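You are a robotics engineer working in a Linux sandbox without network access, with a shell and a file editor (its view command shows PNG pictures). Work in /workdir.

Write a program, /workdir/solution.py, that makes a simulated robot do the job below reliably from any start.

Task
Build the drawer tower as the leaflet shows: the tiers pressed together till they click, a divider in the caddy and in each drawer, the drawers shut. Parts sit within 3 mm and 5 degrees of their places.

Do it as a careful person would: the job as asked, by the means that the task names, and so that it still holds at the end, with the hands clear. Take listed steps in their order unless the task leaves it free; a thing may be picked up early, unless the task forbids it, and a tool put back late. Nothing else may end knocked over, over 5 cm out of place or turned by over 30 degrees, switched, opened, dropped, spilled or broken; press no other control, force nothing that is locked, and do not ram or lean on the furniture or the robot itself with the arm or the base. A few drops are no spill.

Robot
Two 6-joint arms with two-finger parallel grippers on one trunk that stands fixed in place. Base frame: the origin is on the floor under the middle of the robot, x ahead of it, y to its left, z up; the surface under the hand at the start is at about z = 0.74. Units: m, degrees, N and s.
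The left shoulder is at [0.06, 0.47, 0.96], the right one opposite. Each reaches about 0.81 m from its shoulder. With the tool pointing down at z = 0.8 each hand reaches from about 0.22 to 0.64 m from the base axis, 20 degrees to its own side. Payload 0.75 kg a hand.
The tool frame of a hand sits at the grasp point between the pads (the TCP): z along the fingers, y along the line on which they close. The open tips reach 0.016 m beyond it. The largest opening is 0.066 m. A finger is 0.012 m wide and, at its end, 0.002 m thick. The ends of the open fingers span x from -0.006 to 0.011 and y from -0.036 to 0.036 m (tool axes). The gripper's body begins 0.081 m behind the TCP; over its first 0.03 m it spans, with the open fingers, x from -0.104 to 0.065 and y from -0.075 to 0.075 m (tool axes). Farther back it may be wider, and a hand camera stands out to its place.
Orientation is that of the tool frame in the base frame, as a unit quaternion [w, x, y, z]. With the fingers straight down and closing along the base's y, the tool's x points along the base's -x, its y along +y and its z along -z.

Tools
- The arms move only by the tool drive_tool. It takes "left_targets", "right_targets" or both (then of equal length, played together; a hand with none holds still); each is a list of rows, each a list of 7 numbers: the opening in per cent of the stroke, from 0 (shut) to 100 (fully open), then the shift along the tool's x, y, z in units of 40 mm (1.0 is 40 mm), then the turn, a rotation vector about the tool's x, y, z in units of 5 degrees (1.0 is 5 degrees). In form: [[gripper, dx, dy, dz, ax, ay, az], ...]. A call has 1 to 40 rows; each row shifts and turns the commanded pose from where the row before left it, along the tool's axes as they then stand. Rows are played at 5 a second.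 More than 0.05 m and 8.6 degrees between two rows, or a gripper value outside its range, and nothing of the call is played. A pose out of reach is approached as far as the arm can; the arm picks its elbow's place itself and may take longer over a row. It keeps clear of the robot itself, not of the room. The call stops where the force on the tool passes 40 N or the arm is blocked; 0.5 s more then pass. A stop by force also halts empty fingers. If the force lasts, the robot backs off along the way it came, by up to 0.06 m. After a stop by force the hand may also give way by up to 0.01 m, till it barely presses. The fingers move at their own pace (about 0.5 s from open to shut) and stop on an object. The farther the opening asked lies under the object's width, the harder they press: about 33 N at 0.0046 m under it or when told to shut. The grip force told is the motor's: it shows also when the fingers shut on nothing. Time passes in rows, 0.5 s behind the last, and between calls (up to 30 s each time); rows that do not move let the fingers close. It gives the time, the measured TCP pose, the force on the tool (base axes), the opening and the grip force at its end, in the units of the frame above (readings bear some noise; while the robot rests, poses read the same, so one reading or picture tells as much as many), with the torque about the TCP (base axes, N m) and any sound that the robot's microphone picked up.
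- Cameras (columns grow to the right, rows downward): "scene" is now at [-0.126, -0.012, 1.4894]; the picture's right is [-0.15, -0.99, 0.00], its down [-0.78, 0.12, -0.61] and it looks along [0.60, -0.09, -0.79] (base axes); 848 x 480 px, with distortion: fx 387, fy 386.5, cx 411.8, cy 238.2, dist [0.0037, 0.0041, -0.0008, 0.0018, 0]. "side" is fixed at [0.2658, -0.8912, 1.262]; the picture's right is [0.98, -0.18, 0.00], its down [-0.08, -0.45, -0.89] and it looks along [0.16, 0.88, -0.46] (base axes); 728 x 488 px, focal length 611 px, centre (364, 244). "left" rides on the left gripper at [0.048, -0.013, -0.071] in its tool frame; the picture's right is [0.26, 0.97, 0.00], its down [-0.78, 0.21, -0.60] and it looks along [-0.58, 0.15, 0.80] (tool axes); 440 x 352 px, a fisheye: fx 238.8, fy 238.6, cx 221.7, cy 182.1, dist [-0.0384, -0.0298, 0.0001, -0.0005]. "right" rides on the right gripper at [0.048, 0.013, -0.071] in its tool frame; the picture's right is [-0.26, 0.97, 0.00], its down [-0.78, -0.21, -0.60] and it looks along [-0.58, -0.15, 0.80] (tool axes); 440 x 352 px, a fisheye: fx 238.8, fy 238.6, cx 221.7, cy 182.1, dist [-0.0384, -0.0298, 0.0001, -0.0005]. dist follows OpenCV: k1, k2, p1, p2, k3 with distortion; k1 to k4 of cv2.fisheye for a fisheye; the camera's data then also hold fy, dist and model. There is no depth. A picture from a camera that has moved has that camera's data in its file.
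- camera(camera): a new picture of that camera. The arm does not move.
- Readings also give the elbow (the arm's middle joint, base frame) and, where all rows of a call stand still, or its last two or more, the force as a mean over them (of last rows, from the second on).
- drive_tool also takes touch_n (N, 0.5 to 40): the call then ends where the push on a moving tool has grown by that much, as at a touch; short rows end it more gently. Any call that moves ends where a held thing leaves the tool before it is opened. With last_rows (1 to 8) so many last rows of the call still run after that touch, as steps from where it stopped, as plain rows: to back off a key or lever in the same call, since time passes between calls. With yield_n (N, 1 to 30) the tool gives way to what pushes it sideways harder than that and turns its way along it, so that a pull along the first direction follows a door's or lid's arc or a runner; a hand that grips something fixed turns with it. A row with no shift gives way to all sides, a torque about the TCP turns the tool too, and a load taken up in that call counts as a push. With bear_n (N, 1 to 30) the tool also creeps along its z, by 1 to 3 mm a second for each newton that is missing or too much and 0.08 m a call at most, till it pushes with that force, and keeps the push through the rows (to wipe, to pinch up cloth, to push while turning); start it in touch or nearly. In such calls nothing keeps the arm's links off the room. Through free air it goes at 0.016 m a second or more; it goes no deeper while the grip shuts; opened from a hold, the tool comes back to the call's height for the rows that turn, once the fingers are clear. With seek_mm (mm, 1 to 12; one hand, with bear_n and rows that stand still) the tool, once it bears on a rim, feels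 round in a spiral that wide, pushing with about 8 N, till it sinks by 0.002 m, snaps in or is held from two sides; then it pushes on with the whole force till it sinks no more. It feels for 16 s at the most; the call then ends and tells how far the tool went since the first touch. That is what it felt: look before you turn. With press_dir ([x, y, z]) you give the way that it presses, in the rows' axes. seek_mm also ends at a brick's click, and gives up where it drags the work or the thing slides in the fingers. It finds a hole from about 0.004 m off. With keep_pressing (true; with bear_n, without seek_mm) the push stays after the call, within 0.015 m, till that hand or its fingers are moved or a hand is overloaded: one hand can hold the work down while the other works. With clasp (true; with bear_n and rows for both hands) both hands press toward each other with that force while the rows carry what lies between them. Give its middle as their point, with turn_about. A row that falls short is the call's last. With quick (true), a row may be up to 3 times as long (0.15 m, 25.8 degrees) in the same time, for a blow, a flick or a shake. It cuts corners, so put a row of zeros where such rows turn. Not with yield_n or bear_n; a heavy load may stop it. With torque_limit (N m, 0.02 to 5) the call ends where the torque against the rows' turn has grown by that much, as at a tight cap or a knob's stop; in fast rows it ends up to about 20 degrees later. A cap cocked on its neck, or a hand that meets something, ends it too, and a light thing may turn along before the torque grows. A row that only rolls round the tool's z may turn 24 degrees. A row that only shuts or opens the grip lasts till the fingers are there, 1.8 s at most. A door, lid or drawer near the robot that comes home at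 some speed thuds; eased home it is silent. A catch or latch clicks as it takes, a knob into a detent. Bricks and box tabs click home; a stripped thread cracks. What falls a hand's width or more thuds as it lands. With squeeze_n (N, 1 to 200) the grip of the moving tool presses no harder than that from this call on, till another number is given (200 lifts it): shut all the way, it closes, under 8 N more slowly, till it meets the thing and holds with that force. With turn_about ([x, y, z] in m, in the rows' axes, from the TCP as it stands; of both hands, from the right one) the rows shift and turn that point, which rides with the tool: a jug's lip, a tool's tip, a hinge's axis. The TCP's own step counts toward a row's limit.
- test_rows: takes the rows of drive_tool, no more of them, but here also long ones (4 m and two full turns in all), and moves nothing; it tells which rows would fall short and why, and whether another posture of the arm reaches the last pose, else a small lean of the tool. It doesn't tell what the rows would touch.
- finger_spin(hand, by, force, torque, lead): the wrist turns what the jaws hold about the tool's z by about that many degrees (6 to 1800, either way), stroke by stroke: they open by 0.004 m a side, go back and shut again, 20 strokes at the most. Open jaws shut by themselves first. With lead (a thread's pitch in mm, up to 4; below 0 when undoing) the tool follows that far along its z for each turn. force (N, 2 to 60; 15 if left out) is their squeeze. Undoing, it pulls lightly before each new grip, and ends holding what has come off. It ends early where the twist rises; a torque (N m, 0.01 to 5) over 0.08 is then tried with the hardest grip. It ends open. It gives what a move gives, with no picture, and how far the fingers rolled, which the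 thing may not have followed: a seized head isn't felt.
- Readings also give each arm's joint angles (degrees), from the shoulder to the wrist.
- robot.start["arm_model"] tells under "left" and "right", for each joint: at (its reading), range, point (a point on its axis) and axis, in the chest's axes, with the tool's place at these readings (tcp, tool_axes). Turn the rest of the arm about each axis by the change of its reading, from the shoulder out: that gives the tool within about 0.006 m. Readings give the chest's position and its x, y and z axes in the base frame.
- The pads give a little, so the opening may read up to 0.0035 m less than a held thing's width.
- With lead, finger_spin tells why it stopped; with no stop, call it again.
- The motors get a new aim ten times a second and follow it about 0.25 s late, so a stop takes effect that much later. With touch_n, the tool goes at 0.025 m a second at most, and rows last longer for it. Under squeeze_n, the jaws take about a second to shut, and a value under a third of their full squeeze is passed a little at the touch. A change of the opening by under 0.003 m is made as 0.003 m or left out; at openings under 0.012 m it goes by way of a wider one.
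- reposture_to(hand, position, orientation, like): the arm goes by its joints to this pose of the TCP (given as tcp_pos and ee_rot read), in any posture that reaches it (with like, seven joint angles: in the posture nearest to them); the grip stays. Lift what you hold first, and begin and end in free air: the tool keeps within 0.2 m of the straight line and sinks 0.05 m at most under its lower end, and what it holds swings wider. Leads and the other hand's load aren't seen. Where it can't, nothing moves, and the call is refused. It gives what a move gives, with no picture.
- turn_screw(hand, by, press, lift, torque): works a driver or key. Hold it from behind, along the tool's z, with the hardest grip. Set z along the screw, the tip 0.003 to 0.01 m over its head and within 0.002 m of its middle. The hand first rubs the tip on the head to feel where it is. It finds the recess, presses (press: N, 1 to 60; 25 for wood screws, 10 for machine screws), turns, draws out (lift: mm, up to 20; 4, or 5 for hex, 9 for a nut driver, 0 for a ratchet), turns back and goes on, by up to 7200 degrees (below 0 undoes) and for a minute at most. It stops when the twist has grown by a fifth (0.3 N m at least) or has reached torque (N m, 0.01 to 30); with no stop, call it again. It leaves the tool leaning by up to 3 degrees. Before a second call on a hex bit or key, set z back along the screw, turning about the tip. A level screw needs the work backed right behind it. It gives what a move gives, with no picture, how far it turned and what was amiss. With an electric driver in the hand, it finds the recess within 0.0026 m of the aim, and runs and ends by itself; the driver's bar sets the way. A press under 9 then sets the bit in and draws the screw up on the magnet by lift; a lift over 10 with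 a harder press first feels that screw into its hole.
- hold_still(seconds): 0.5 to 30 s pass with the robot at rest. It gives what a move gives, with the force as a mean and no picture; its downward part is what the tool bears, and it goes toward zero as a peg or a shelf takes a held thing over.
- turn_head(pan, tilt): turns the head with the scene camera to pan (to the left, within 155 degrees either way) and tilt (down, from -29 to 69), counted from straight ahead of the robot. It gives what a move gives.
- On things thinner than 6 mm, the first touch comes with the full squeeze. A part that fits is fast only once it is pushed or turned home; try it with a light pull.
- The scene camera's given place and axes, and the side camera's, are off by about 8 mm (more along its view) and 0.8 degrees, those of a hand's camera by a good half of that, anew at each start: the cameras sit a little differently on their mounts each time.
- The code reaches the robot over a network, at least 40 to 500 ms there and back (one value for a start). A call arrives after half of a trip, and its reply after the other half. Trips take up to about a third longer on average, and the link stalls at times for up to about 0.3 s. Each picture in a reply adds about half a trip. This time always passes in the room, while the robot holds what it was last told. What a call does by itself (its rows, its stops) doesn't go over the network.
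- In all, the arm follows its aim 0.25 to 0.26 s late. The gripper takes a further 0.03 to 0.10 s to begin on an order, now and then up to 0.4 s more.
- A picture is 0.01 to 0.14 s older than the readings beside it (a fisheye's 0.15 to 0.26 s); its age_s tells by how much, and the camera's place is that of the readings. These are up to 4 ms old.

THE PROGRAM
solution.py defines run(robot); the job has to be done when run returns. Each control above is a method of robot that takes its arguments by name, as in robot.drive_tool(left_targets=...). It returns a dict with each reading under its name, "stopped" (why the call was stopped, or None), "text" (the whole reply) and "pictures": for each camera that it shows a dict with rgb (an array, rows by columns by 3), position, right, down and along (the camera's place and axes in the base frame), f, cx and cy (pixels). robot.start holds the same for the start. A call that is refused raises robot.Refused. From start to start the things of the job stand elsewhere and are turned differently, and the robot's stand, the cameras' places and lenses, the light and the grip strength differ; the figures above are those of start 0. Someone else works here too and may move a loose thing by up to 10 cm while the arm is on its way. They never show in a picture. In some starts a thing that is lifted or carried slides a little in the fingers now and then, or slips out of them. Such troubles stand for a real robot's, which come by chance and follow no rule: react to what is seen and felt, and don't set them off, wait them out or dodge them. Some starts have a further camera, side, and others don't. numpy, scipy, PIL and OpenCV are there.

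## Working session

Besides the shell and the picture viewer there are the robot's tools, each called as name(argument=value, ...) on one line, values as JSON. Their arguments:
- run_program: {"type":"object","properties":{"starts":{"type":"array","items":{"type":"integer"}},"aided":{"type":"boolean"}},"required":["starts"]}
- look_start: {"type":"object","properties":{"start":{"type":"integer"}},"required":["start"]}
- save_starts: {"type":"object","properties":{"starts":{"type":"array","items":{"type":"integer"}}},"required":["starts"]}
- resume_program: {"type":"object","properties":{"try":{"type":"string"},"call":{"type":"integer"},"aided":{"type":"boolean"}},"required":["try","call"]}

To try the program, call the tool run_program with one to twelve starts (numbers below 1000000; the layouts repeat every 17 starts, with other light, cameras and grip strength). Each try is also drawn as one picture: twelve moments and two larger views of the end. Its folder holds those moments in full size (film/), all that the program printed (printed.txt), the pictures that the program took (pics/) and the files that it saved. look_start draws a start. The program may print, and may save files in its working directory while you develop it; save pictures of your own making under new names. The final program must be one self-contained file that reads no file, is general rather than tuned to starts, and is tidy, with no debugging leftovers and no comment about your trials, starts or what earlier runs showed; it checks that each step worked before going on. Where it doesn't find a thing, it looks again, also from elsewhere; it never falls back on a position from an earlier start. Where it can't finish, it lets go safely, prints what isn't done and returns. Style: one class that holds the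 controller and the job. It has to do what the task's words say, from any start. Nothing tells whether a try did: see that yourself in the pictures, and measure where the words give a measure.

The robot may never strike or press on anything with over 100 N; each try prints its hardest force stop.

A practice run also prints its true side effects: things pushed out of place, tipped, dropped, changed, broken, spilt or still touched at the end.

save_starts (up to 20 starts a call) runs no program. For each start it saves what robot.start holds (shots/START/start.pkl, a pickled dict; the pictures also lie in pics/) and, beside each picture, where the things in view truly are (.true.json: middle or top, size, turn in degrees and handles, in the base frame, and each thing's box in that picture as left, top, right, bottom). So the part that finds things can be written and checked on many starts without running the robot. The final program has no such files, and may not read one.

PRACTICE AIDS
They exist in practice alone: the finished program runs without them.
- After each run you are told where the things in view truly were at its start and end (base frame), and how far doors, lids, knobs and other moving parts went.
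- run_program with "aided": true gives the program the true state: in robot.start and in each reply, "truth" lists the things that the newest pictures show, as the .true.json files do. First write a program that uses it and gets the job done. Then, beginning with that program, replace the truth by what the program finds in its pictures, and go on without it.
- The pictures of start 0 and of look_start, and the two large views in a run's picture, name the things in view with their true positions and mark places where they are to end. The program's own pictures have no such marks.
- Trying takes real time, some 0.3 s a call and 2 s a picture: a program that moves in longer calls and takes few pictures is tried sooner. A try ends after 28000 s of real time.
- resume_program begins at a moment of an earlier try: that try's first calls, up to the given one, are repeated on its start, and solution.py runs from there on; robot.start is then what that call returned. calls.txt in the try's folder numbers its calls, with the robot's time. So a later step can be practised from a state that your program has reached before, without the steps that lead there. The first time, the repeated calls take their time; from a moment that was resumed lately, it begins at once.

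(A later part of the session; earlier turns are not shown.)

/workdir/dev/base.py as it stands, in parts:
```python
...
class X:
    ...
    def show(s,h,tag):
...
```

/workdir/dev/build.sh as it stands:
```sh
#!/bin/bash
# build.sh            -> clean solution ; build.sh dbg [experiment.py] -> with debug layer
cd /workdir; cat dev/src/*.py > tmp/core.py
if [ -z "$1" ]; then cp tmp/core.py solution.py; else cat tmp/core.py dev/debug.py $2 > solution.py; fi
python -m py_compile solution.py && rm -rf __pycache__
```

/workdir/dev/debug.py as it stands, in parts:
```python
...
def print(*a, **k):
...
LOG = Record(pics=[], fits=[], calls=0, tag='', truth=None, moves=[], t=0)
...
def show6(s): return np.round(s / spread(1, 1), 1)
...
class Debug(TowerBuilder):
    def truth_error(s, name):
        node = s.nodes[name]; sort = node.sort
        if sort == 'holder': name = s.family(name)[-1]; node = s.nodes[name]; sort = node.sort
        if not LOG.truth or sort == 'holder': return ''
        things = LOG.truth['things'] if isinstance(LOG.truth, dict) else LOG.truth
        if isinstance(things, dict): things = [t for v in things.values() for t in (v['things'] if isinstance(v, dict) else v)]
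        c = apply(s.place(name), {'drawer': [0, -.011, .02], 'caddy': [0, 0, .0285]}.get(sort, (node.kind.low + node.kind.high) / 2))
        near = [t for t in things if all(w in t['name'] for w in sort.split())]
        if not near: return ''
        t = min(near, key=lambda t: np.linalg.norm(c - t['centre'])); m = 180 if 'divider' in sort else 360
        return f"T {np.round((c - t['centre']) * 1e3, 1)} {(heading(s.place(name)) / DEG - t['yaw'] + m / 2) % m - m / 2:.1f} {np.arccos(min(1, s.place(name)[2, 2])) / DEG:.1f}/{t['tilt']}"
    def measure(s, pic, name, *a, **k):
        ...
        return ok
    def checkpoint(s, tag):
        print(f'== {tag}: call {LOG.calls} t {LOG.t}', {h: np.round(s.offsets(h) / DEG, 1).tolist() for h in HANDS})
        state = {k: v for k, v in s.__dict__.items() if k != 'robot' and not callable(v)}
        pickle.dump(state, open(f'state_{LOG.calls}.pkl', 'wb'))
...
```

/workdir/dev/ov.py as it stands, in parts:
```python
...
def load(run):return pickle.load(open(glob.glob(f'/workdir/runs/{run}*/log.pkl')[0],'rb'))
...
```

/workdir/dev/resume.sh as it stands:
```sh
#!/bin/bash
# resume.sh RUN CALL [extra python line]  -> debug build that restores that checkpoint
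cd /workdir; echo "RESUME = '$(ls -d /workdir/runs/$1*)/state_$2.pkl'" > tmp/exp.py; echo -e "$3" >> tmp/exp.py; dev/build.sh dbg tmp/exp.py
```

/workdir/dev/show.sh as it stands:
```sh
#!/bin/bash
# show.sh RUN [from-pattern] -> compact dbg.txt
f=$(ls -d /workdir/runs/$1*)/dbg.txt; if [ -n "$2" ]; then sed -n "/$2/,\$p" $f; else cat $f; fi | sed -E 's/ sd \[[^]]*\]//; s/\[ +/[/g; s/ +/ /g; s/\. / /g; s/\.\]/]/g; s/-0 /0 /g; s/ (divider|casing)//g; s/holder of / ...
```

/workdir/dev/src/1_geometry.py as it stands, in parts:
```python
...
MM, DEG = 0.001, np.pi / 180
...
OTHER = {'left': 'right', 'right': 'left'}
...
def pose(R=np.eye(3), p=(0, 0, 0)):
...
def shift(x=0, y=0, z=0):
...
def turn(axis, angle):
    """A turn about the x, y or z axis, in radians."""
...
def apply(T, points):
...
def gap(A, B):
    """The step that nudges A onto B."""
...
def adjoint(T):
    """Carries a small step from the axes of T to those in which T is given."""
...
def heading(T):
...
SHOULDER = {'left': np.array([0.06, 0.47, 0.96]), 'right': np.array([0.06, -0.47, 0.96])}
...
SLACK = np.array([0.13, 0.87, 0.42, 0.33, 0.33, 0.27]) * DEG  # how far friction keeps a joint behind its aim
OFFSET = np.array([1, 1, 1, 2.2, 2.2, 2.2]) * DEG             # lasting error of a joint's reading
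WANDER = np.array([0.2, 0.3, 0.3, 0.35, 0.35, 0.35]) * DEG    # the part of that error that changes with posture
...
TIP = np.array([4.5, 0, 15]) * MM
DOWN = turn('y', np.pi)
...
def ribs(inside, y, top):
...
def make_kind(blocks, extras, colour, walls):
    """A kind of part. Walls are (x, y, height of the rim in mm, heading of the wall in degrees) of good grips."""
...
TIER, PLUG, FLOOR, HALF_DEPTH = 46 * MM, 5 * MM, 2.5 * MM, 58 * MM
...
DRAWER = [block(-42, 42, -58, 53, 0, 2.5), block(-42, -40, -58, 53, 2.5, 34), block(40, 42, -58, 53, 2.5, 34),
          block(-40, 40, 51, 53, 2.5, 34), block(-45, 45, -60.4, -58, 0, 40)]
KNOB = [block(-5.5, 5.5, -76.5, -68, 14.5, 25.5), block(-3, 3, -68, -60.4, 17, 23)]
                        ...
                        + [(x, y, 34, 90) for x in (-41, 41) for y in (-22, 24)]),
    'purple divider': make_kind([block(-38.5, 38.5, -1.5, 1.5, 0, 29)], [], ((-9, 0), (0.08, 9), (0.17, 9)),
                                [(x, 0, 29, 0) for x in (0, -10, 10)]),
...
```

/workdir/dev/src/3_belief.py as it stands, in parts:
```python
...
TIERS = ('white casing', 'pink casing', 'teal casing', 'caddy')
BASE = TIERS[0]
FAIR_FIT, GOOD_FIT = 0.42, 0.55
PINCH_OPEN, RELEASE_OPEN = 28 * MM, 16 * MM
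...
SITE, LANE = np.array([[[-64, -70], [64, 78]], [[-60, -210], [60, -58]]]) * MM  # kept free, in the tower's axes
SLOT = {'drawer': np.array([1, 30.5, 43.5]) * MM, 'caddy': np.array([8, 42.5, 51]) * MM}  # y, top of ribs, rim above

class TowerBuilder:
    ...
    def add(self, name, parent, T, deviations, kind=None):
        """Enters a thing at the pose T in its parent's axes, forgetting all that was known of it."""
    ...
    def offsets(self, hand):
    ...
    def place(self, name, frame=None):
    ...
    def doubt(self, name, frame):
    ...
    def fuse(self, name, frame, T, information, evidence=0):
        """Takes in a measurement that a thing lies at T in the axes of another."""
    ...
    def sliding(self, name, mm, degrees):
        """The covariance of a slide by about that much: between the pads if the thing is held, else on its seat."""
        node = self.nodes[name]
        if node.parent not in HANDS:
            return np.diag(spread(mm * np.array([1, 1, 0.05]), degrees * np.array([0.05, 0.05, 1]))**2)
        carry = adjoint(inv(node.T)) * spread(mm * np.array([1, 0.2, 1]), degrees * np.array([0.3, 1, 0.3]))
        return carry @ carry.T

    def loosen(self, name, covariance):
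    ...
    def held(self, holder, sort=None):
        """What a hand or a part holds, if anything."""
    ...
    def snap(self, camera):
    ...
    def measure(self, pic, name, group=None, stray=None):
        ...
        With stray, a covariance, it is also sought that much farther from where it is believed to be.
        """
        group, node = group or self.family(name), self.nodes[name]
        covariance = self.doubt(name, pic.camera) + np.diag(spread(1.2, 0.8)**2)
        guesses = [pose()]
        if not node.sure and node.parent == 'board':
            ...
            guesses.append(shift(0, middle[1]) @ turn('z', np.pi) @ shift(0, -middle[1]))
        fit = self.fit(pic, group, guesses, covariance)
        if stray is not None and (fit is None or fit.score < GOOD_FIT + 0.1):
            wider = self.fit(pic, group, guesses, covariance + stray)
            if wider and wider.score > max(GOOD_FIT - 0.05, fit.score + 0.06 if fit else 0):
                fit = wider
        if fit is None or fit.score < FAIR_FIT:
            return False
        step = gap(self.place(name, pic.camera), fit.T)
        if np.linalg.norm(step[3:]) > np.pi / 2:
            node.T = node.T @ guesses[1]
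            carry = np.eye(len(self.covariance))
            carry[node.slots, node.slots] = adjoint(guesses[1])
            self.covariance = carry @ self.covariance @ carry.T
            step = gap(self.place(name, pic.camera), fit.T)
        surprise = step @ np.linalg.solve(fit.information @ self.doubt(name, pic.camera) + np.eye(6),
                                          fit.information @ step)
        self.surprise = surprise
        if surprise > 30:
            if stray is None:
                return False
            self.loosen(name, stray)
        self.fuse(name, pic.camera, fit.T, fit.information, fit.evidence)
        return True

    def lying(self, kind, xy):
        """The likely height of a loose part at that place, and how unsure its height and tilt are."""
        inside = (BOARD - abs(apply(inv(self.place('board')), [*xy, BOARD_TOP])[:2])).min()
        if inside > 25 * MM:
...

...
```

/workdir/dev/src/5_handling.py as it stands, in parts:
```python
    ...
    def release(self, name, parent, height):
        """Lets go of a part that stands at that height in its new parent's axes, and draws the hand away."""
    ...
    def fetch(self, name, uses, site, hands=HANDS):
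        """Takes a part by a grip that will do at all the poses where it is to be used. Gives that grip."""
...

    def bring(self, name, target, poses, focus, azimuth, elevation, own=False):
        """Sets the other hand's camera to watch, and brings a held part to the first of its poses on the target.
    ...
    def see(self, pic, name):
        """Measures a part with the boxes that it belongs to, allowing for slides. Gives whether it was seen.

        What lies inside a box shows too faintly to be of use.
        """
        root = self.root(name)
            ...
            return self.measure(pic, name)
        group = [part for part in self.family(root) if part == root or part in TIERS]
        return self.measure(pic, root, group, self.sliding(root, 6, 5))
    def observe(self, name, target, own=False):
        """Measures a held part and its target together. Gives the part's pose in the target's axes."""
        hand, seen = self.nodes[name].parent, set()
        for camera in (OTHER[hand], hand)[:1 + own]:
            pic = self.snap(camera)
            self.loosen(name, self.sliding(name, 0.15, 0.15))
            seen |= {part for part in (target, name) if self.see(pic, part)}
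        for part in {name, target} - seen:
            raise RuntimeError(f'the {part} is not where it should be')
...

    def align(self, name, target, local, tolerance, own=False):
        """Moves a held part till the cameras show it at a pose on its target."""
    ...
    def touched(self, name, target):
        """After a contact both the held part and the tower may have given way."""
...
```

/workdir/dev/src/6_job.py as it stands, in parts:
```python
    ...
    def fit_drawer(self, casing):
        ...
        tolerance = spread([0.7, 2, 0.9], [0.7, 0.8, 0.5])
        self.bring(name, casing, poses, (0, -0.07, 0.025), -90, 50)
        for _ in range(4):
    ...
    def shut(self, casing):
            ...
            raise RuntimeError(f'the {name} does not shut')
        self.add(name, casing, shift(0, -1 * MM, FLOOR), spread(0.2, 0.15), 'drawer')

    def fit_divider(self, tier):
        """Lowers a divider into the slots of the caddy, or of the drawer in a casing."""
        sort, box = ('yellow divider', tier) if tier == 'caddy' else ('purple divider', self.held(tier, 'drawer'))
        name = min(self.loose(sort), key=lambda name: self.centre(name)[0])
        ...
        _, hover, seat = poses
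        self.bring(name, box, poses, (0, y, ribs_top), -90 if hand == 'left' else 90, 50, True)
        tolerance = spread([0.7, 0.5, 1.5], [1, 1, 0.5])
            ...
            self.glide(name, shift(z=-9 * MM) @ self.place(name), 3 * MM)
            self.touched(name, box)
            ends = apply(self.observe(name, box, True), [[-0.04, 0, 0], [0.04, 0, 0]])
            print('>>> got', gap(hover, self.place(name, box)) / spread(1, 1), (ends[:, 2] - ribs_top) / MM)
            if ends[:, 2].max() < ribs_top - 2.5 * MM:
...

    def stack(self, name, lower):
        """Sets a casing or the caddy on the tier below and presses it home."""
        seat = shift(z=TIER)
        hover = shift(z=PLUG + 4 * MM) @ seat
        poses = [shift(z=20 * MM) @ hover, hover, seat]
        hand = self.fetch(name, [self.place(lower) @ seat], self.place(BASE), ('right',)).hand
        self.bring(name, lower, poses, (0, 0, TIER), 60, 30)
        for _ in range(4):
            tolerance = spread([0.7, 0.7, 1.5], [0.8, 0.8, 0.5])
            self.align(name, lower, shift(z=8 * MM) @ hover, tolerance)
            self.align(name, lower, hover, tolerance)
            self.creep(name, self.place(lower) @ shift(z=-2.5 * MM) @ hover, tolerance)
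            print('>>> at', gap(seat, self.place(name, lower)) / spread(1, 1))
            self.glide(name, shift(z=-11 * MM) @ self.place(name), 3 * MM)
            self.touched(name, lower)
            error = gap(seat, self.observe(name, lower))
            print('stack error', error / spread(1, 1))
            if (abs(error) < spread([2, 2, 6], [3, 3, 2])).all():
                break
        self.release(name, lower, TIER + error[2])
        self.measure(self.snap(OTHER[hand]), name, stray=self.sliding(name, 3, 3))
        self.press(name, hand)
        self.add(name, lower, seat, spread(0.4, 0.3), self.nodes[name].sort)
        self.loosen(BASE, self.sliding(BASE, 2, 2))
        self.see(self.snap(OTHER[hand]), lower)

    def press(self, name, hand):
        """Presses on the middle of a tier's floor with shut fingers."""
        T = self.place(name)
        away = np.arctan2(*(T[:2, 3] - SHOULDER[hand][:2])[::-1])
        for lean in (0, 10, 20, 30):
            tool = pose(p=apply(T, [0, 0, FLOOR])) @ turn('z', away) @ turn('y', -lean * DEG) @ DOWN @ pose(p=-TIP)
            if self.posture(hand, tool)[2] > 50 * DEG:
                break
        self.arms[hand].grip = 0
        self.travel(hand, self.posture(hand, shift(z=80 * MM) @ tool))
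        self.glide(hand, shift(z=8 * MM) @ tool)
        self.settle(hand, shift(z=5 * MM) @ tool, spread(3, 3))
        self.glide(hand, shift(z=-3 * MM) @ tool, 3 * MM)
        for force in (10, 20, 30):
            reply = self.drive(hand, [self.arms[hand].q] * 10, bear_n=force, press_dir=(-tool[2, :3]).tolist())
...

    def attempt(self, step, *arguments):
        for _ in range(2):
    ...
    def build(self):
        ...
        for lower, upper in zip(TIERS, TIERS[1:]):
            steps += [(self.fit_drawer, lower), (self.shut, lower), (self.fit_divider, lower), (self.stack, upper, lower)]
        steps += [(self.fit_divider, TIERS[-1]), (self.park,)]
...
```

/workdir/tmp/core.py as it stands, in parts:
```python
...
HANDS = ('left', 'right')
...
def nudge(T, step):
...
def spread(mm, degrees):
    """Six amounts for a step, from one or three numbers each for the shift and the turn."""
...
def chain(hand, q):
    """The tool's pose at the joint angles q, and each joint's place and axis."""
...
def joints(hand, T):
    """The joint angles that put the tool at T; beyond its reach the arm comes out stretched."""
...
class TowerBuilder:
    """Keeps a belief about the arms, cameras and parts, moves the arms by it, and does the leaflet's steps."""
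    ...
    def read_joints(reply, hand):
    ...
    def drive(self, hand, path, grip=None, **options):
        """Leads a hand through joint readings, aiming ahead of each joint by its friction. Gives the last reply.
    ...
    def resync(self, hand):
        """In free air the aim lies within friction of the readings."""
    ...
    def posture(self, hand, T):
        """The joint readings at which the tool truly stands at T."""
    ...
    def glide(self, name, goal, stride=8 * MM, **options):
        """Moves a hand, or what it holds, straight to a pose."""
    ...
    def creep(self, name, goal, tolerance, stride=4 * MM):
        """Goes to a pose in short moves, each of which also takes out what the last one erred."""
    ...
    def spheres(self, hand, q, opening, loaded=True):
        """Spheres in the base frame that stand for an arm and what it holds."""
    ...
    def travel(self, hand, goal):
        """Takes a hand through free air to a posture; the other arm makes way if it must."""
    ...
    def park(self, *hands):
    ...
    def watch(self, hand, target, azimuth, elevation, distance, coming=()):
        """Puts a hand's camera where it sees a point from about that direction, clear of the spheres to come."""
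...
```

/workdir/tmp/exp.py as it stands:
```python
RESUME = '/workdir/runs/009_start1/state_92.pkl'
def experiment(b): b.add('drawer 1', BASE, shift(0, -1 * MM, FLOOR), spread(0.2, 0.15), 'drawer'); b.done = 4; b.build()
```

View /workdir/tmp/ov.png

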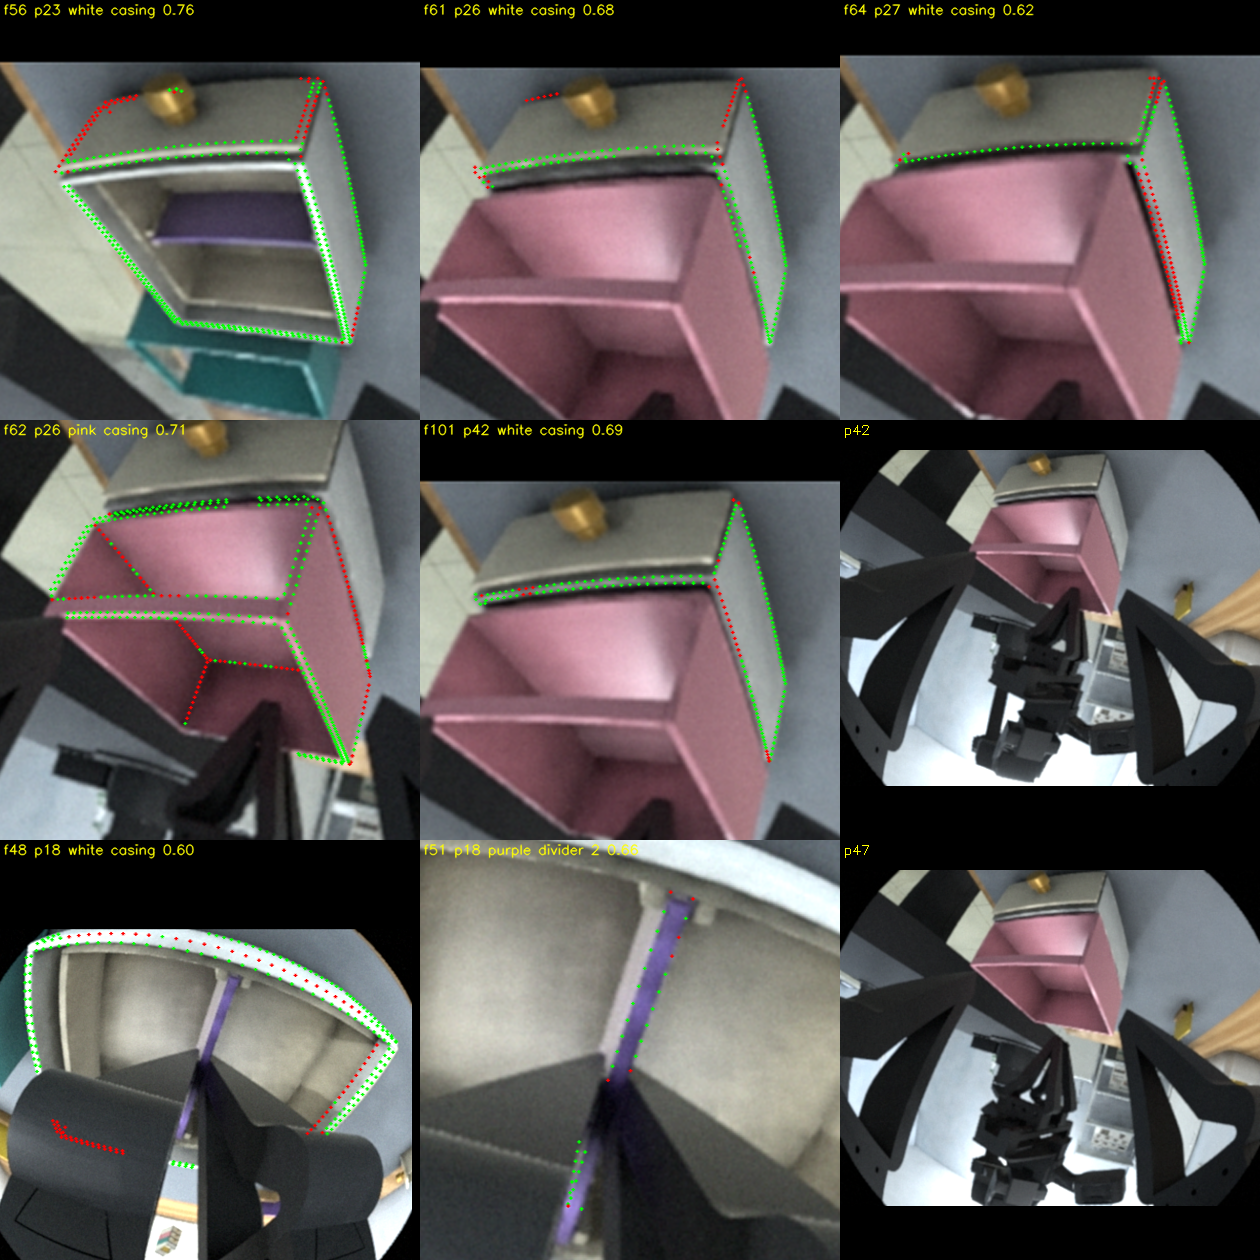

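```bash
cd /workdir; python - <<'EOF'
import sys;sys.path.insert(0,'/workdir/dev')
from ov import *
np.set_printoptions(precision=2,suppress=True,linewidth=200)
for run in ('013','012'):
  L=load(run)
  for h in HANDS:
    X,Y,prev=[],[],None
    for c,n,k,r in L['moves']:
        q=TowerBuilder.read_joints(r,h);T,pl,ax=chain(h,q)
        tau=np.cross(ax,T[:3,3]-pl)@r[h+'_force']+ax@r[h+'_wrist_torque']
        if prev is not None and h+'_targets' in k and len(k[h+'_targets'])==1 and 'bear_n' not in k:
            A=chain(h,prev[0])[0]
            for row in k[h+'_targets']:A=nudge(A,np.array(row[1:])*spread(40,5))
            X.append(np.c_[joints(h,A)-prev[0],joints(h,A)-q]);Y.append(np.c_[tau-prev[1],tau])
        prev=q,tau
    if len(X)<20:continue
    X,Y=np.array(X),np.array(Y)
    print(run,h,len(X),'K',(X[...,0]*Y[...,0]).sum(0)/(X[...,0]*X[...,1]).sum(0),'tau range',np.percentile(Y[...,1],5,0),np.percentile(Y[...,1],95,0))
EOF
```

```text
013 left 32 K [   24.88 -2521.73  -652.61   -28.78  -146.63    -1.04] tau range [-0.48 -1.71 -1.75 -0.27 -0.93 -0.06] [0.99 1.59 4.24 0.18 3.32 0.05]
013 right 107 K [ -65.56  -50.64 -420.84  -28.07  106.57   -4.19] tau range [-0.54 -1.46 -4.27 -0.28 -3.51 -0.07] [0.49 3.   4.05 0.21 2.78 0.06]
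012 left 84 K [-108.04  -33.03 -517.79  -26.7   290.76   -0.08] tau range [-1.38 -2.6  -5.1  -0.32 -3.75 -0.1 ] [0.84 2.44 3.83 0.44 2.71 0.07]
```

```bash
cd /workdir; python - <<'EOF'
p='dev/src/1_geometry.py';s=open(p).read()
s=s.replace('''OFFSET = np''','''STIFFNESS = np.array([40, 175, 150, 10, 30, 10])              # N m for each radian between aim and angle
OFFSET = np''')
s=s.replace('''    'purple divider': make_kind(''','''    'shut drawer': make_kind(DRAWER[-1:], DRAWER[:-1] + ribs(40, 1, 30.5) + KNOB, None, []),
    'purple divider': make_kind(''')
open(p,'w').write(s)

p='dev/src/3_belief.py';s=open(p).read()
s=s.replace("SLOT = {'drawer':","SLOT = {'shut drawer':")
s=s.replace("spread(mm * np.array([1, 0.2, 1]), degrees * np.array([0.3, 1, 0.3]))","spread(mm * np.array([1, 0.08, 1]), degrees * np.array([0.15, 1, 0.15]))")
a=s.index("        fit = self.fit(pic, group, guesses, covariance)\n");b=s.index("    def lying")
s=s[:a]+'''        fit = self.fit(pic, group, guesses, covariance)
        score, strayed = fit.score if fit else 0, False
        if stray is not None and score < GOOD_FIT + 0.05:
            wider = self.fit(pic, group, guesses, covariance + stray)
            if wider and wider.score > max(GOOD_FIT - 0.05, score + 0.12):
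                fit, strayed = wider, True
        if fit is None or fit.score < FAIR_FIT:
            return False
        if np.linalg.norm(gap(self.place(name, pic.camera), fit.T)[3:]) > np.pi / 2:
            node.T = node.T @ guesses[1]
            carry = np.eye(len(self.covariance))
            carry[node.slots, node.slots] = adjoint(guesses[1])
            self.covariance = carry @ self.covariance @ carry.T

        def surprise():
            step = gap(self.place(name, pic.camera), fit.T)
            return step @ np.linalg.solve(fit.information @ self.doubt(name, pic.camera) + np.eye(6), fit.information @ step)

        self.surprise = surprise()
        if strayed or (stray is not None and node.parent in HANDS and surprise() > 25):
            self.loosen(name, stray)
        trust = min(1, 20 / (surprise() + 1e-9))**2
        self.fuse(name, pic.camera, fit.T, trust * fit.information, trust * fit.evidence)
        return True

'''+s[b:]
open(p,'w').write(s)

p='dev/src/5_handling.py';s=open(p).read()
s=s.replace("if part == root or part in TIERS]","if part == root or 'divider' not in part]")
s=s.replace('''        """Measures a part with the boxes that it belongs to, allowing for slides. Gives whether it was seen.

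        What lies inside a box shows too faintly to be of use.
        """''','''        """Measures a part with the boxes that it belongs to, allowing for slides. Gives whether it was seen."""''')
a=s.index("    def bring");b=s.index("    def see")
s=s[:a]+'''    def bring(self, name, target, poses, focus, views, own=False):
        """Brings a held part to the first of its poses on the target, and sets the other hand's camera to watch.

        That looks from each of the views, (azimuth, elevation) in the target's axes, and stays at the last.
        """
        hand = self.nodes[name].parent
        for k, (azimuth, elevation) in enumerate(views):
            T = self.place(target)
            postures = [self.posture(hand, T @ local @ self.place(hand, name)) for local in poses]
            coming = np.vstack([self.spheres(hand, q, RELEASE_OPEN) for q in postures])
            self.watch(OTHER[hand], apply(T, focus), heading(T) + azimuth * DEG, elevation * DEG, 0.165, coming)
            if k == 0:
                if not self.see(self.snap(OTHER[hand]), target):
                    raise RuntimeError(f'the {target} is not where it was')
                self.travel(hand, self.posture(hand, self.place(target) @ poses[0] @ self.place(hand, name)))
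                self.loosen(name, self.sliding(name, 0.5, 0.5))
            self.observe(name, target, own)

'''+s[b:]
s=s.replace('''        hand, seen = self.nodes[name].parent, set()
''','''        hand, seen = self.nodes[name].parent, set()
        parts = (name,) if self.covers(name, target) else (target, name)
''').replace("for part in (target, name) if self.see","for part in parts if self.see").replace("for part in {name, target} - seen:","for part in set(parts) - seen:")
s=s.replace('''    def align(self''','''    def covers(self, name, target):
        """Tells whether a tier hangs so close over another that it hides the rim."""
        return name in TIERS and self.place(name, target)[2, 3] < TIER + 20 * MM

    def align(self''')
open(p,'w').write(s)

p='dev/src/6_job.py';s=open(p).read()
s=s.replace("spread(0.2, 0.15), 'drawer')","spread(0.2, 0.15), 'shut drawer')").replace("self.held(tier, 'drawer')","self.held(tier, 'shut drawer')")
s=s.replace("(0, -0.07, 0.025), -90, 50)","(0, -0.07, 0.025), [(-90, 50)])").replace("-90 if hand == 'left' else 90, 50, True)","[(-90 if hand == 'left' else 90, 50)], True)")
s=s.replace('''        self.touched(name, box)
        print('>>> seat', gap(seat, self.observe(name, box, True)) / spread(1, 1))
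''','')
a=s.index("    def stack");b=s.index("    def attempt")
s=s[:a]+'''    def stack(self, name, lower):
        """Sets a casing or the caddy on the tier below."""
        seat, tolerance = shift(z=TIER), spread([0.7, 0.7, 1.5], [0.8, 0.8, 0.5])
        hover = shift(z=PLUG + 5 * MM) @ seat
        poses = [shift(z=28 * MM) @ hover, hover, seat]
        hand = self.fetch(name, [self.place(lower) @ seat], self.place(BASE), ('right',)).hand
        for _ in range(4):
            self.bring(name, lower, poses, (0, 0, TIER + 10 * MM), [(130, 30), (50, 30)])
            self.align(name, lower, shift(z=14 * MM) @ hover, spread([1.2, 1.2, 2], 1))
            self.align(name, lower, hover, tolerance)
            self.creep(name, self.place(lower) @ shift(z=-3 * MM) @ hover, tolerance)
            print('>>> at', gap(seat, self.place(name, lower)) / spread(1, 1))
            self.glide(name, shift(z=-11 * MM) @ self.place(name), 3 * MM)
            self.touched(name, lower)
            corners = apply(self.observe(name, lower), [[x, y, 0] for x in (-0.046, 0.046) for y in (-0.058, 0.058)])
            print('>>> got', gap(seat, self.place(name, lower)) / spread(1, 1), (corners[:, 2] - TIER) / MM)
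            if corners[:, 2].max() < TIER + 4 * MM:
                break
            self.glide(name, shift(z=35 * MM) @ self.place(name))
        self.release(name, lower, TIER)
        self.add(name, lower, seat, spread(0.3, 0.2), name)
        self.loosen(BASE, self.sliding(BASE, 2, 2))
        self.see(self.snap(OTHER[hand]), lower)

    def press(self, name):
        """Presses on the middle of a tier's floor with shut fingers till it clicks."""
        T, hand = self.place(name), 'right'
        arm, away = self.arms[hand], np.arctan2(*(T[:2, 3] - SHOULDER[hand][:2])[::-1])
        for lean in (0, 10, 20, 30):
            tool = pose(p=apply(T, [0, -0.012 * (name == 'caddy'), FLOOR])) @ turn('z', away) @ turn('y', -lean * DEG) @ DOWN @ pose(p=-TIP)
            if self.posture(hand, tool)[2] > 50 * DEG:
                break
        arm.grip = 0
        self.travel(hand, self.posture(hand, shift(z=80 * MM) @ tool))
        self.glide(hand, shift(z=15 * MM) @ tool)
        self.creep(hand, shift(z=4 * MM) @ tool, spread([2, 2, 2.1], 3))
        free = self.glide(hand, tool, 3 * MM)[f'{hand}_force'][2]
        _, places, axes = chain(hand, arm.q)
        per_newton = np.cross(axes, apply(tool, TIP) - places) @ [0, 0, -1] / STIFFNESS
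        asked, felt, clicked = 0, free, False
        while not clicked and felt < 35 and asked < 70:
            more = np.clip((36 - felt) / 2, 1.5, 4)
            reply = self.drive(hand, [arm.q + per_newton * more] * 2)
            asked, felt, clicked = asked + more, reply[f'{hand}_force'][2], 'snap' in reply.get('heard', '')
            print('>>> press', asked, reply[f'{hand}_force'], gap(tool, self.place(hand)) / spread(1, 1))
        self.drive(hand, [arm.q - per_newton * asked * k / 6 for k in range(1, 7)])
        print('>>> unloaded', gap(tool, self.place(hand)) / spread(1, 1))
        self.glide(hand, shift(z=80 * MM) @ self.place(hand))
        self.resync(hand)
        self.loosen(BASE, self.sliding(BASE, 3, 2))
        if not clicked:
            raise RuntimeError(f'the {name} does not click')
        self.see(self.snap(OTHER[hand]), name)

'''+s[b:]
s=s.replace("(self.stack, upper, lower)]","(self.stack, upper, lower),\n                      (self.press, upper)]")
open(p,'w').write(s)

p='dev/debug.py';s=open(p).read()
s=s.replace("{'drawer': [0, -.011, .02],","{'drawer': [0, -.0118, .02], 'shut drawer': [0, -.0118, .02],").replace("for w in sort.split())]","for w in sort.replace('shut', '').split())]")
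s=s.replace("        return f\"T {","        s.terr = (c - t['centre']) * 1e3\n        return f\"T {")
s=s.replace("    def checkpoint","""    def observe(s, name, target, *a):
        T = super().observe(name, target, *a); e = []
        for n in (name, target if target in TIERS else s.nodes[target].parent):
            s.terr = None; s.truth_error(n); e.append(s.terr)
        print(f'> c{LOG.calls} rel', show6(gap(pose(), T @ (turn('z', np.pi) if T[0, 0] < 0 else pose()))), 'off', None if e[0] is None or e[1] is None else np.round((e[0] - e[1]) @ s.place(target)[:3, :3], 1))
        return T
    def checkpoint""")
s=s.replace("', {h: np.round(s.offsets(h) / DEG, 1).tolist() for h in HANDS})","')")
open(p,'w').write(s)
EOF
cat > dev/sum.sh <<'EOF'
#!/bin/bash
# sum.sh RUN [from] -> only the notable lines
/workdir/dev/show.sh $1 "$2" | grep -E '^(==|>|the |[A-Za-z]*Error|cpu)|NO |!!| s([3-9][0-9]|[0-9]{3,}) '
EOF
chmod +x dev/sum.sh
dev/resume.sh 013 155 "def experiment(b):\n    n = b.nodes['drawer 1']; n.sort = 'shut drawer'; n.kind = KINDS[n.sort]; b.build()"; sed -i "s#RESUME = .*#RESUME = '/workdir/runs/013_start1/state_155.pkl'#" tmp/exp.py; head -3 runs/013_start1/calls.txt; tail -2 runs/013_start1/calls.txt
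```

```text
1 4.2 s drive_tool
2 10.7 s drive_tool
3 12.0 s turn_head
306 424.1 s drive_tool
307 427.2 s drive_tool
```

resume_program(try="013_start1", call=155, aided=true)

```text
start 1: the program ran to its end; ended at 531 s after 157 calls; force stops 1, the hardest at 40 N; side effects: tower pink is still touched; picture: runs/014_start1/film.png
truly, at the start (base frame, m): small cream drawer middle [0.367, 0.158, 0.773], turned 152.0 degrees; low purple divider middle [0.518, 0.12, 0.767], turned -100.0 degrees; small cream drawer middle [0.428, 0.347, 0.773], turned 65.0 degrees; low purple divider middle [0.565, 0.111, 0.767], turned -100.0 degrees; small cream drawer middle [0.593, 0.277, 0.773], turned 61.0 degrees; low purple divider middle [0.612, 0.103, 0.767], turned -100.0 degrees; tall yellow divider middle [0.512, -0.194, 0.776], turned -100.0 degrees; pink casing middle [0.318, -0.393, 0.776], turned -155.0 degrees; teal casing middle [0.338, -0.044, 0.778], turned -107.0 degrees; white brush caddy middle [0.513, -0.393, 0.786], turned 35.0 degrees; grey work board middle [0.451, -0.026, 0.752], turned -100.0 degrees; white casing middle [0.495, -0.034, 0.778], turned -100.0 degrees
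truly, at the end (base frame, m): small cream drawer middle [0.386, 0.011, 0.781], turned -178.0 degrees; low purple divider middle [0.386, -0.002, 0.778], turned 2.0 degrees; small cream drawer middle [0.428, 0.347, 0.773], turned 65.0 degrees; low purple divider middle [0.565, 0.111, 0.767], turned -100.0 degrees; small cream drawer middle [0.593, 0.277, 0.773], turned 61.0 degrees; low purple divider middle [0.612, 0.103, 0.767], turned -100.0 degrees; tall yellow divider middle [0.512, -0.194, 0.776], turned -100.0 degrees; pink casing middle [0.386, -0.009, 0.827], turned -178.0 degrees; teal casing middle [0.34, -0.14, 0.779], turned -91.0 degrees; white brush caddy middle [0.513, -0.393, 0.786], turned 35.0 degrees; white casing middle [0.386, -0.005, 0.778], turned -178.0 degrees; grey work board middle [0.451, -0.026, 0.752], turned -100.0 degrees; drawer tower leaflet middle [0.846, -0.028, 0.873], turned -109.0 degrees
RuntimeError: the right arm stopped: stopped in row 2 (right hand): the force on the tool passed its limit at 40 N (the readings are from after the stop); the commanded pose is now the measured one
```

```bash
cd /workdir; dev/sum.sh 014
```

```text
== stack ['pink', 'white']: call 155 t 0
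> c168 rel [-6.3 6.1 63.3 1.5 1.1 -0.8] off [-5.9 4.9 -1.7]
> c171 rel [-1.3 5.7 62.1 1.5 0.7 0.6] off [0 4.5 -2.9]
> c174 rel [2.8 -1.3 74.1 1.4 0.6 1.1] off [3.1 2.8 0.1]
> c184 rel [1.1 2.1 51.3 -0.5 -1 0.1] off [3.8 5.7 -1.6]
> c190 rel [2.8 -0.2 54.1 0.8 -0.8 0.6] off [3.5 5 -1.9]
> c195 rel [-0.8 -0.3 55.1 0 -1.1 -0.1] off [3.8 5.2 -1.9]
>>> at [1.58 -1.75 7.73 0.68 -0.76 -0.28]
 c202 p9 f16 left pink: ok 0.57/115 0.57/114 s34 [-1.2 -0.9 1.3 -1.5 0.5 -0.1] T [-0.6 -2.4 -0.2] 1.8 1.7/3
> c202 rel [-1.2 -4.2 51.2 -1.3 0 -0.6] off [0.8 3.7 0.2]
>>> got [-1.22 -4.2 5.17 -1.28 0 -0.64] [6.46 3.86 6.47 3.87]
 c208 p11 f20 left pink: ok 0.63/118 s30 [-2.9 1.3 -3.4 1.4 -0.5 -1.4] T [1.8 -1.1 -1 ] -0.1 0.9/1
> c208 rel [-3.9 2.7 81.2 1.4 -0.1 -0.9] off [-0.8 2.9 -1.8]
 c211 p12 f22 left pink: ok 0.53/98 0.49/117 s43 [3 -2.6 0.5 0.3 0.5 0.7] T [-0.8 0.2 -0.5] 0.5 1.3/1
> c211 rel [-0.8 0.4 81.7 1.6 0.6 -0.1] off [2.7 0.6 -1.3]
> c215 rel [0.3 2.5 69.4 -0.2 1.2 -0.2] off [3.9 2.3 -0.6]
> c219 rel [-0.5 1.5 53.9 0.6 -0.7 0.4] off [3.4 3.9 -2 ]
>>> at [-2.46 -1.9 6.57 0.46 -0.16 -0.12]
> c225 rel [-4.5 -3.4 50.6 -0.2 2.4 0 ] off [0.4 2.2 -1.4]
>>> got [-4.52 -3.44 4.58 -0.23 2.37 0.04] [6.71 6.25 2.9 2.44]
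> c231 rel [0.3 -2.1 84.2 -0.9 -0.5 -1.3] off [0.4 -1 0.2]
> c234 rel [0.6 -2 84 -0.8 -0.1 -1 ] off [0.7 -0.8 0 ]
> c242 rel [2.4 1.5 68.7 -0.7 1.1 -0.5] off [3.9 1.5 -0.3]
> c249 rel [-0.8 2 55.5 0.1 -0.4 1.3] off [2.1 3.6 -0.5]
> c254 rel [1.1 -1.1 57.3 0.5 -0.1 0.1] off [3.2 3.4 -0.7]
>>> at [-1.92 1.55 6.8 0.7 -0.38 -0.19]
> c261 rel [-9.4 -4.9 52.1 -1.1 3.5 0.2] off [-4 -2.9 1.1]
>>> got [-9.37 -4.89 6.13 -1.13 3.54 0.16] [10.11 7.84 4.42 2.15]
> c267 rel [2.1 1.6 82 0 0.2 -0.8] off [-3.6 1.7 -1.1]
 c270 p25 f49 left pink: ok 0.48/87 0.52/93 s52 [1.4 -2.7 -1.1 0.9 -0.6 0.6] T [3.1 1.1 -1.6] 1.3 0.3/0
> c270 rel [4.7 -0.9 80.5 0.8 -0.4 0.2] off [-1.2 -1 -2.5]
> c277 rel [1.6 0.2 69.8 0.5 -0.7 -0.2] off [0.6 0 -2.2]
> c285 rel [-2.5 -1.3 55.5 0.2 0 -0.7] off [-0.3 -1.6 -2.5]
> c290 rel [1.2 0.3 56 0.7 -0.8 -0.4] off [0 -2.2 -2.1]
>>> at [0.83 0.57 6.52 0.42 -0.94 -0.07]
 c297 p29 f57 left pink: ok 0.64/107 s32 [-2.8 -2.4 0.4 0.8 0.9 -1.1] T [4 4.8 0 ] -0.2 0.2/0
> c297 rel [-2.1 -2.6 50.9 0.6 -0.1 -1.2] off [-3 -6.1 -1.1]
>>> got [-2.07 -2.56 4.95 0.65 -0.07 -1.15] [4.24 5.56 4.34 5.65]
 c301 p30 f58 left white: ok 0.55/197 0.56/196 s88 [-2.1 -3.2 0.6 0.3 -0.1 0.3] T [3.1 2.3 1 ] 0.2 0.6/0
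== press ['pink']: call 301 t 513.3
>>> press 4.0 [5.0, 5.3, 11.8] [-2.45 0.39 -3.72 -0.35 -0.55 0.87]
>>> press 8.0 [9.8, 13.4, 18.8] [-1.26 0.59 -3.44 -0.4 -0.71 0.87]
>>> press 12.0 [1.7, 1.5, 24.9] [-0.68 0.4 -3.63 -0.35 -0.55 0.87]
>>> press 16.0 [5.2, 6.2, 30.8] [-0.33 0.39 -3.69 -0.4 -0.45 0.87]
 !! 312 ['stops so far: 1, the hardest at 40 N', 'stopped in row 2 (right hand): the force on the tool passed its limit at 40 N (the readings are from after the stop); th
the right arm stopped: stopped in row 2 (right hand): the force on the tool passed its limit at 40 N (the readings are from after the stop); the commanded pose is now the
RuntimeError: the right arm stopped: stopped in row 2 (right hand): the force on the tool passed its limit at 40 N (the readings are from after the stop); the commanded p
== end: call 312 t 530.8
cpu 20.597869915 pics 31
```

```bash
cd /workdir; dev/show.sh 014 | sed -n '2,22p'; python dev/ov.py 014 p3 4 3 p4 7 p6 13 16 20
```

```text
- c155 pick ['pink']
 c157 p0 f0 right pink: ok 0.82/117 s2 [0.8 -2.7 0.1 -0.6 -0.2 0.1] T [3 -0.9 -0.5] 0.6 9.3/10
 c159 p1 f1 right pink: ok 0.81/164 s1 [0.4 -0.5 0.1 -0.1 0 0 ] T [3 -0.8 -0.4] 0.6 9.3/10
 c166 p2 f2 left white: ok 0.79/104 s6 [6.7 1.9 -4.2 -0.1 -1 -1.1] T [1.2 2.9 0.2] 0.5 0.3/0
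 c168 p3 f3 left white: ok 0.67/70 s4 [0.7 -0.4 0.4 -0.1 0 0 ] T [0.7 3.1 0.3] 0.7 0.3/0
 c168 p3 f4 left pink: ok 0.70/102 s11 [-7.2 3.1 -11.3 0.6 2.2 -1 ] T [6.3 -2.2 -1.3] -0.1 1.6/1
> c168 rel [-6.3 6.1 63.3 1.5 1.1 -0.8] off [-5.9 4.9 -1.7]
 c171 p4 f5 left pink: ok 0.57/106 0.58/106 s29 [4 1.2 -0.9 0.1 -0.4 2.1] T [0.5 -1.9 -2.2] 1.4 1.5/1
> c171 rel [-1.3 5.7 62.1 1.5 0.7 0.6] off [0 4.5 -2.9]
- c171 align ['pink', 'white']
 c174 p5 f7 left white: ok 0.74/68 s16 [-5.2 0.3 -1.6 -0.5 0.6 -0.5] T [2.2 2 0.6] 0.4 0.4/0
 c174 p5 f8 left pink: ok 0.49/95 0.50/97 s16 [-0.7 -0.6 0.7 0.4 0.8 0.1] T [-0.9 -0.7 0.6] 1.5 1.1/1
> c174 rel [2.8 -1.3 74.1 1.4 0.6 1.1] off [3.1 2.8 0.1]
- c174 align ['pink', 'white']
 c184 p6 f10 left pink: ok 0.60/116 0.60/109 s20 [-0.1 2.4 -3.2 0 -0.9 0.6] T [-1.7 -3.4 -1.1] 1.5 1.3/2
> c184 rel [1.1 2.1 51.3 -0.5 -1 0.1] off [3.8 5.7 -1.6]
 c190 p7 f12 left pink: ok 0.57/123 0.57/123 s2 [0.1 0.7 -1.7 0 -0.1 0.1] T [-1.4 -2.6 -1.3] 2.0 0.9/1
> c190 rel [2.8 -0.2 54.1 0.8 -0.8 0.6] off [3.5 5 -1.9]
 c195 p8 f14 left pink: ok 0.55/129 0.55/128 s3 [-0.5 0 -0.4 -0.2 0 0 ] T [-1.7 -2.8 -1.3] 1.4 1.2/2
> c195 rel [-0.8 -0.3 55.1 0 -1.1 -0.1] off [3.8 5.2 -1.9]
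>>> at [1.58 -1.75 7.73 0.68 -0.76 -0.28]
```

View /workdir/tmp/ov.png

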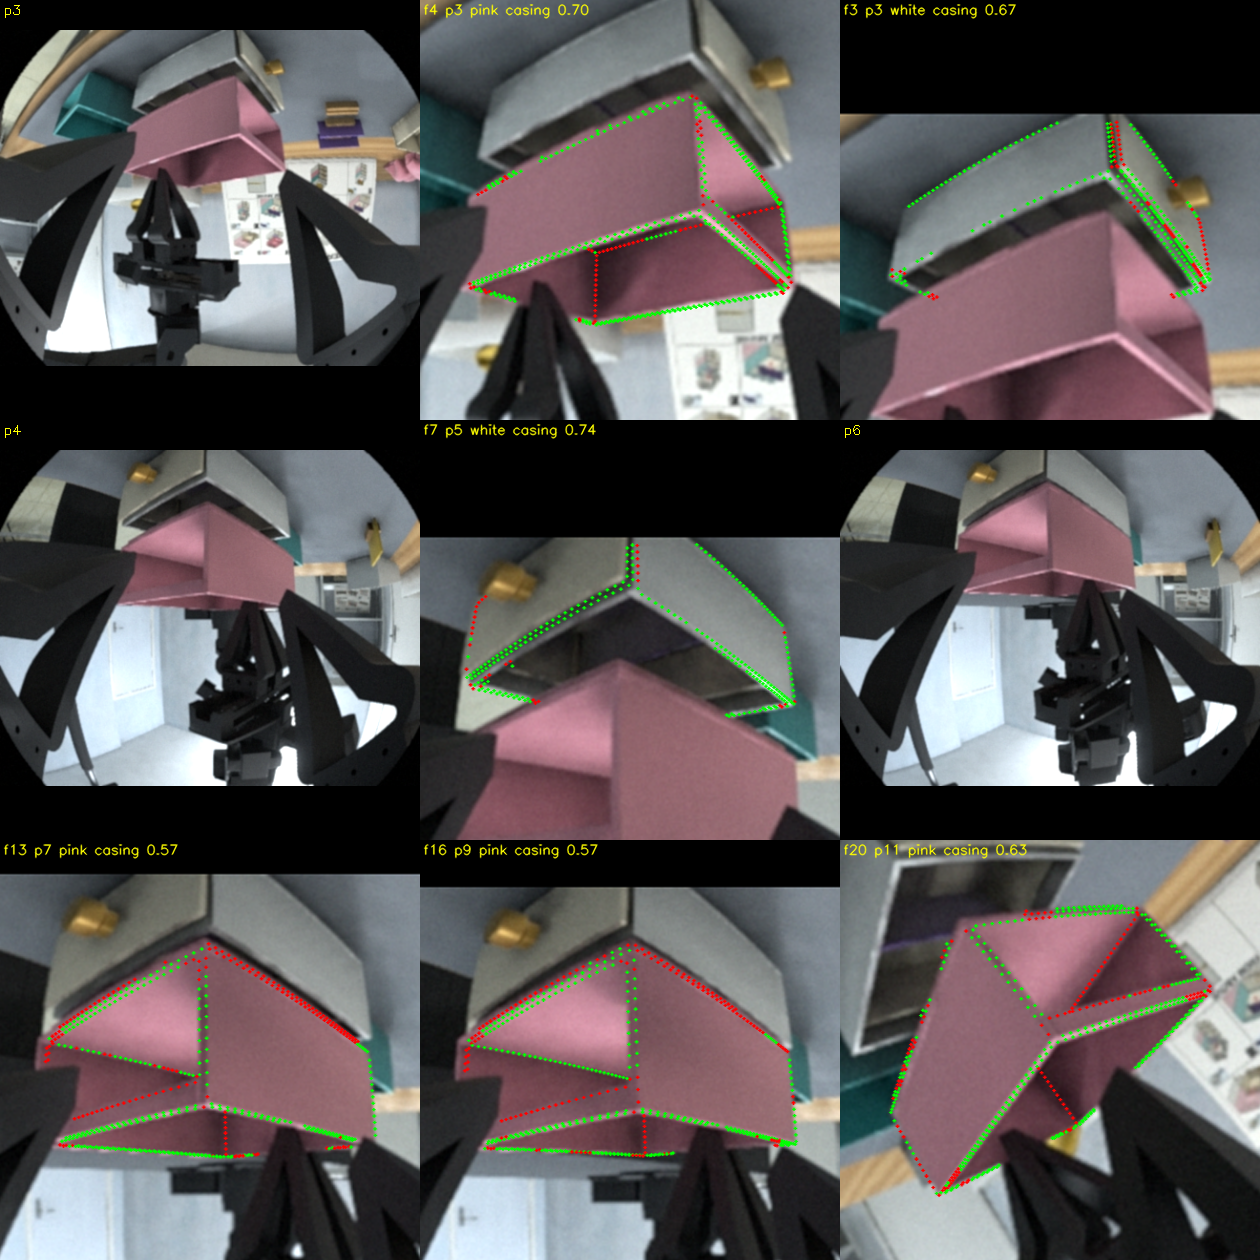

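```bash
cd /workdir; python - <<'EOF'
p='dev/src/1_geometry.py';s=open(p).read()
s=s.replace("np.array([40, 175, 150, 10, 30, 10])    ","np.array([45, 280, 240, 10, 40, 10])    ")
open(p,'w').write(s)
p='dev/src/3_belief.py';s=open(p).read()
s=s.replace('''        if stray is not None and score < GOOD_FIT + 0.05:
            wider = self.fit(pic, group, guesses, covariance + stray)
            if wider and wider.score > max(GOOD_FIT - 0.05, score + 0.12):''','''        good, better = (0.55, 0.12) if 'divider' in name else (0.72, 0.06)
        if stray is not None and score < good:
            wider = self.fit(pic, group, guesses, covariance + stray)
            if wider and wider.score > max(GOOD_FIT, score + better):''').replace("0.42, 0.55","0.42, 0.5")
open(p,'w').write(s)
p='dev/src/5_handling.py';s=open(p).read()
a=s.index("    def bring");b=s.index("    def see")
s=s[:a]+'''    def bring(self, name, target, poses, focus, azimuth, distance, own=False):
        """Sets the other hand's camera to watch, and brings a held part to the first of its poses on the target.

        The focus and the azimuth of the view are in the target's axes.
        """
        hand, T = self.nodes[name].parent, self.place(target)
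        postures = [self.posture(hand, T @ local @ self.place(hand, name)) for local in poses]
        coming = np.vstack([self.spheres(hand, q, RELEASE_OPEN) for q in postures])
        self.watch(OTHER[hand], apply(T, focus), heading(T) + azimuth * DEG, 50 * DEG, distance, coming)
        if not self.see(self.snap(OTHER[hand]), target):
            raise RuntimeError(f'the {target} is not where it was')
        self.travel(hand, self.posture(hand, self.place(target) @ poses[0] @ self.place(hand, name)))
        self.loosen(name, self.sliding(name, 1, 1))
        self.observe(name, target, own)

'''+s[b:]
s=s.replace("TIER + 20 * MM","TIER + 60 * MM")
open(p,'w').write(s)
p='dev/src/6_job.py';s=open(p).read()
s=s.replace("[(-90, 50)])","-90, 0.165)").replace("[(-90 if hand == 'left' else 90, 50)], True)","-90 if hand == 'left' else 90, 0.165, True)")
s=s.replace("(0, 0, TIER + 10 * MM), [(130, 30), (50, 30)])","(0, 0, TIER + 35 * MM), 90, 0.19)")
s=s.replace("            self.glide(name, shift(z=35 * MM) @ self.place(name))\n","            self.glide(name, shift(z=45 * MM) @ self.place(name))\n            self.park(hand)\n")
s=s.replace("while not clicked and felt < 35 and asked < 70:","while not clicked and felt < 33 and asked < 45:").replace("np.clip((36 - felt) / 2, 1.5, 4)","np.clip((34 - felt) / 2, 2, 5)")
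open(p,'w').write(s)
EOF
dev/resume.sh 013 155 "def experiment(b):\n    n = b.nodes['drawer 1']; n.sort = 'shut drawer'; n.kind = KINDS[n.sort]; b.build()"
```

```text
(no output)
```

resume_program(try="013_start1", call=155, aided=true)

```text
start 1: the program ran to its end; ended at 360 s after 70 calls; force stops 0; side effects: none; picture: runs/015_start1/film.png
truly, at the start (base frame, m): small cream drawer middle [0.367, 0.158, 0.773], turned 152.0 degrees; low purple divider middle [0.518, 0.12, 0.767], turned -100.0 degrees; small cream drawer middle [0.428, 0.347, 0.773], turned 65.0 degrees; low purple divider middle [0.565, 0.111, 0.767], turned -100.0 degrees; small cream drawer middle [0.593, 0.277, 0.773], turned 61.0 degrees; low purple divider middle [0.612, 0.103, 0.767], turned -100.0 degrees; tall yellow divider middle [0.512, -0.194, 0.776], turned -100.0 degrees; pink casing middle [0.318, -0.393, 0.776], turned -155.0 degrees; teal casing middle [0.338, -0.044, 0.778], turned -107.0 degrees; white brush caddy middle [0.513, -0.393, 0.786], turned 35.0 degrees; grey work board middle [0.451, -0.026, 0.752], turned -100.0 degrees; white casing middle [0.495, -0.034, 0.778], turned -100.0 degrees
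truly, at the end (base frame, m): small cream drawer middle [0.382, 0.008, 0.781], turned 179.0 degrees; low purple divider middle [0.382, -0.004, 0.778], turned -1.0 degrees; small cream drawer middle [0.428, 0.347, 0.773], turned 65.0 degrees; low purple divider middle [0.565, 0.111, 0.767], turned -100.0 degrees; small cream drawer middle [0.557, 0.266, 0.773], turned 58.0 degrees; low purple divider middle [0.612, 0.103, 0.767], turned -100.0 degrees; tall yellow divider middle [0.512, -0.194, 0.776], turned -100.0 degrees; pink casing middle [0.382, -0.007, 0.825], turned 180.0 degrees; teal casing middle [0.34, -0.14, 0.779], turned -91.0 degrees; white brush caddy middle [0.513, -0.393, 0.786], turned 35.0 degrees; white casing middle [0.382, -0.007, 0.778], turned 180.0 degrees; grey work board middle [0.451, -0.026, 0.752], turned -100.0 degrees; towel middle [0.87, 0.357, 0.766], its own corners [[0.859, 0.265, 0.743], [0.93, 0.341, 0.743], [0.942, 0.458, 0.743], [0.804, 0.29, 0.773]], 20% lying open; drawer tower leaflet middle [0.846, -0.028, 0.873], turned -109.0 degrees
RuntimeError: the left arm stopped: stopped in row 5 (left hand): the held thing left the tool; the commanded pose is now the measured one
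```

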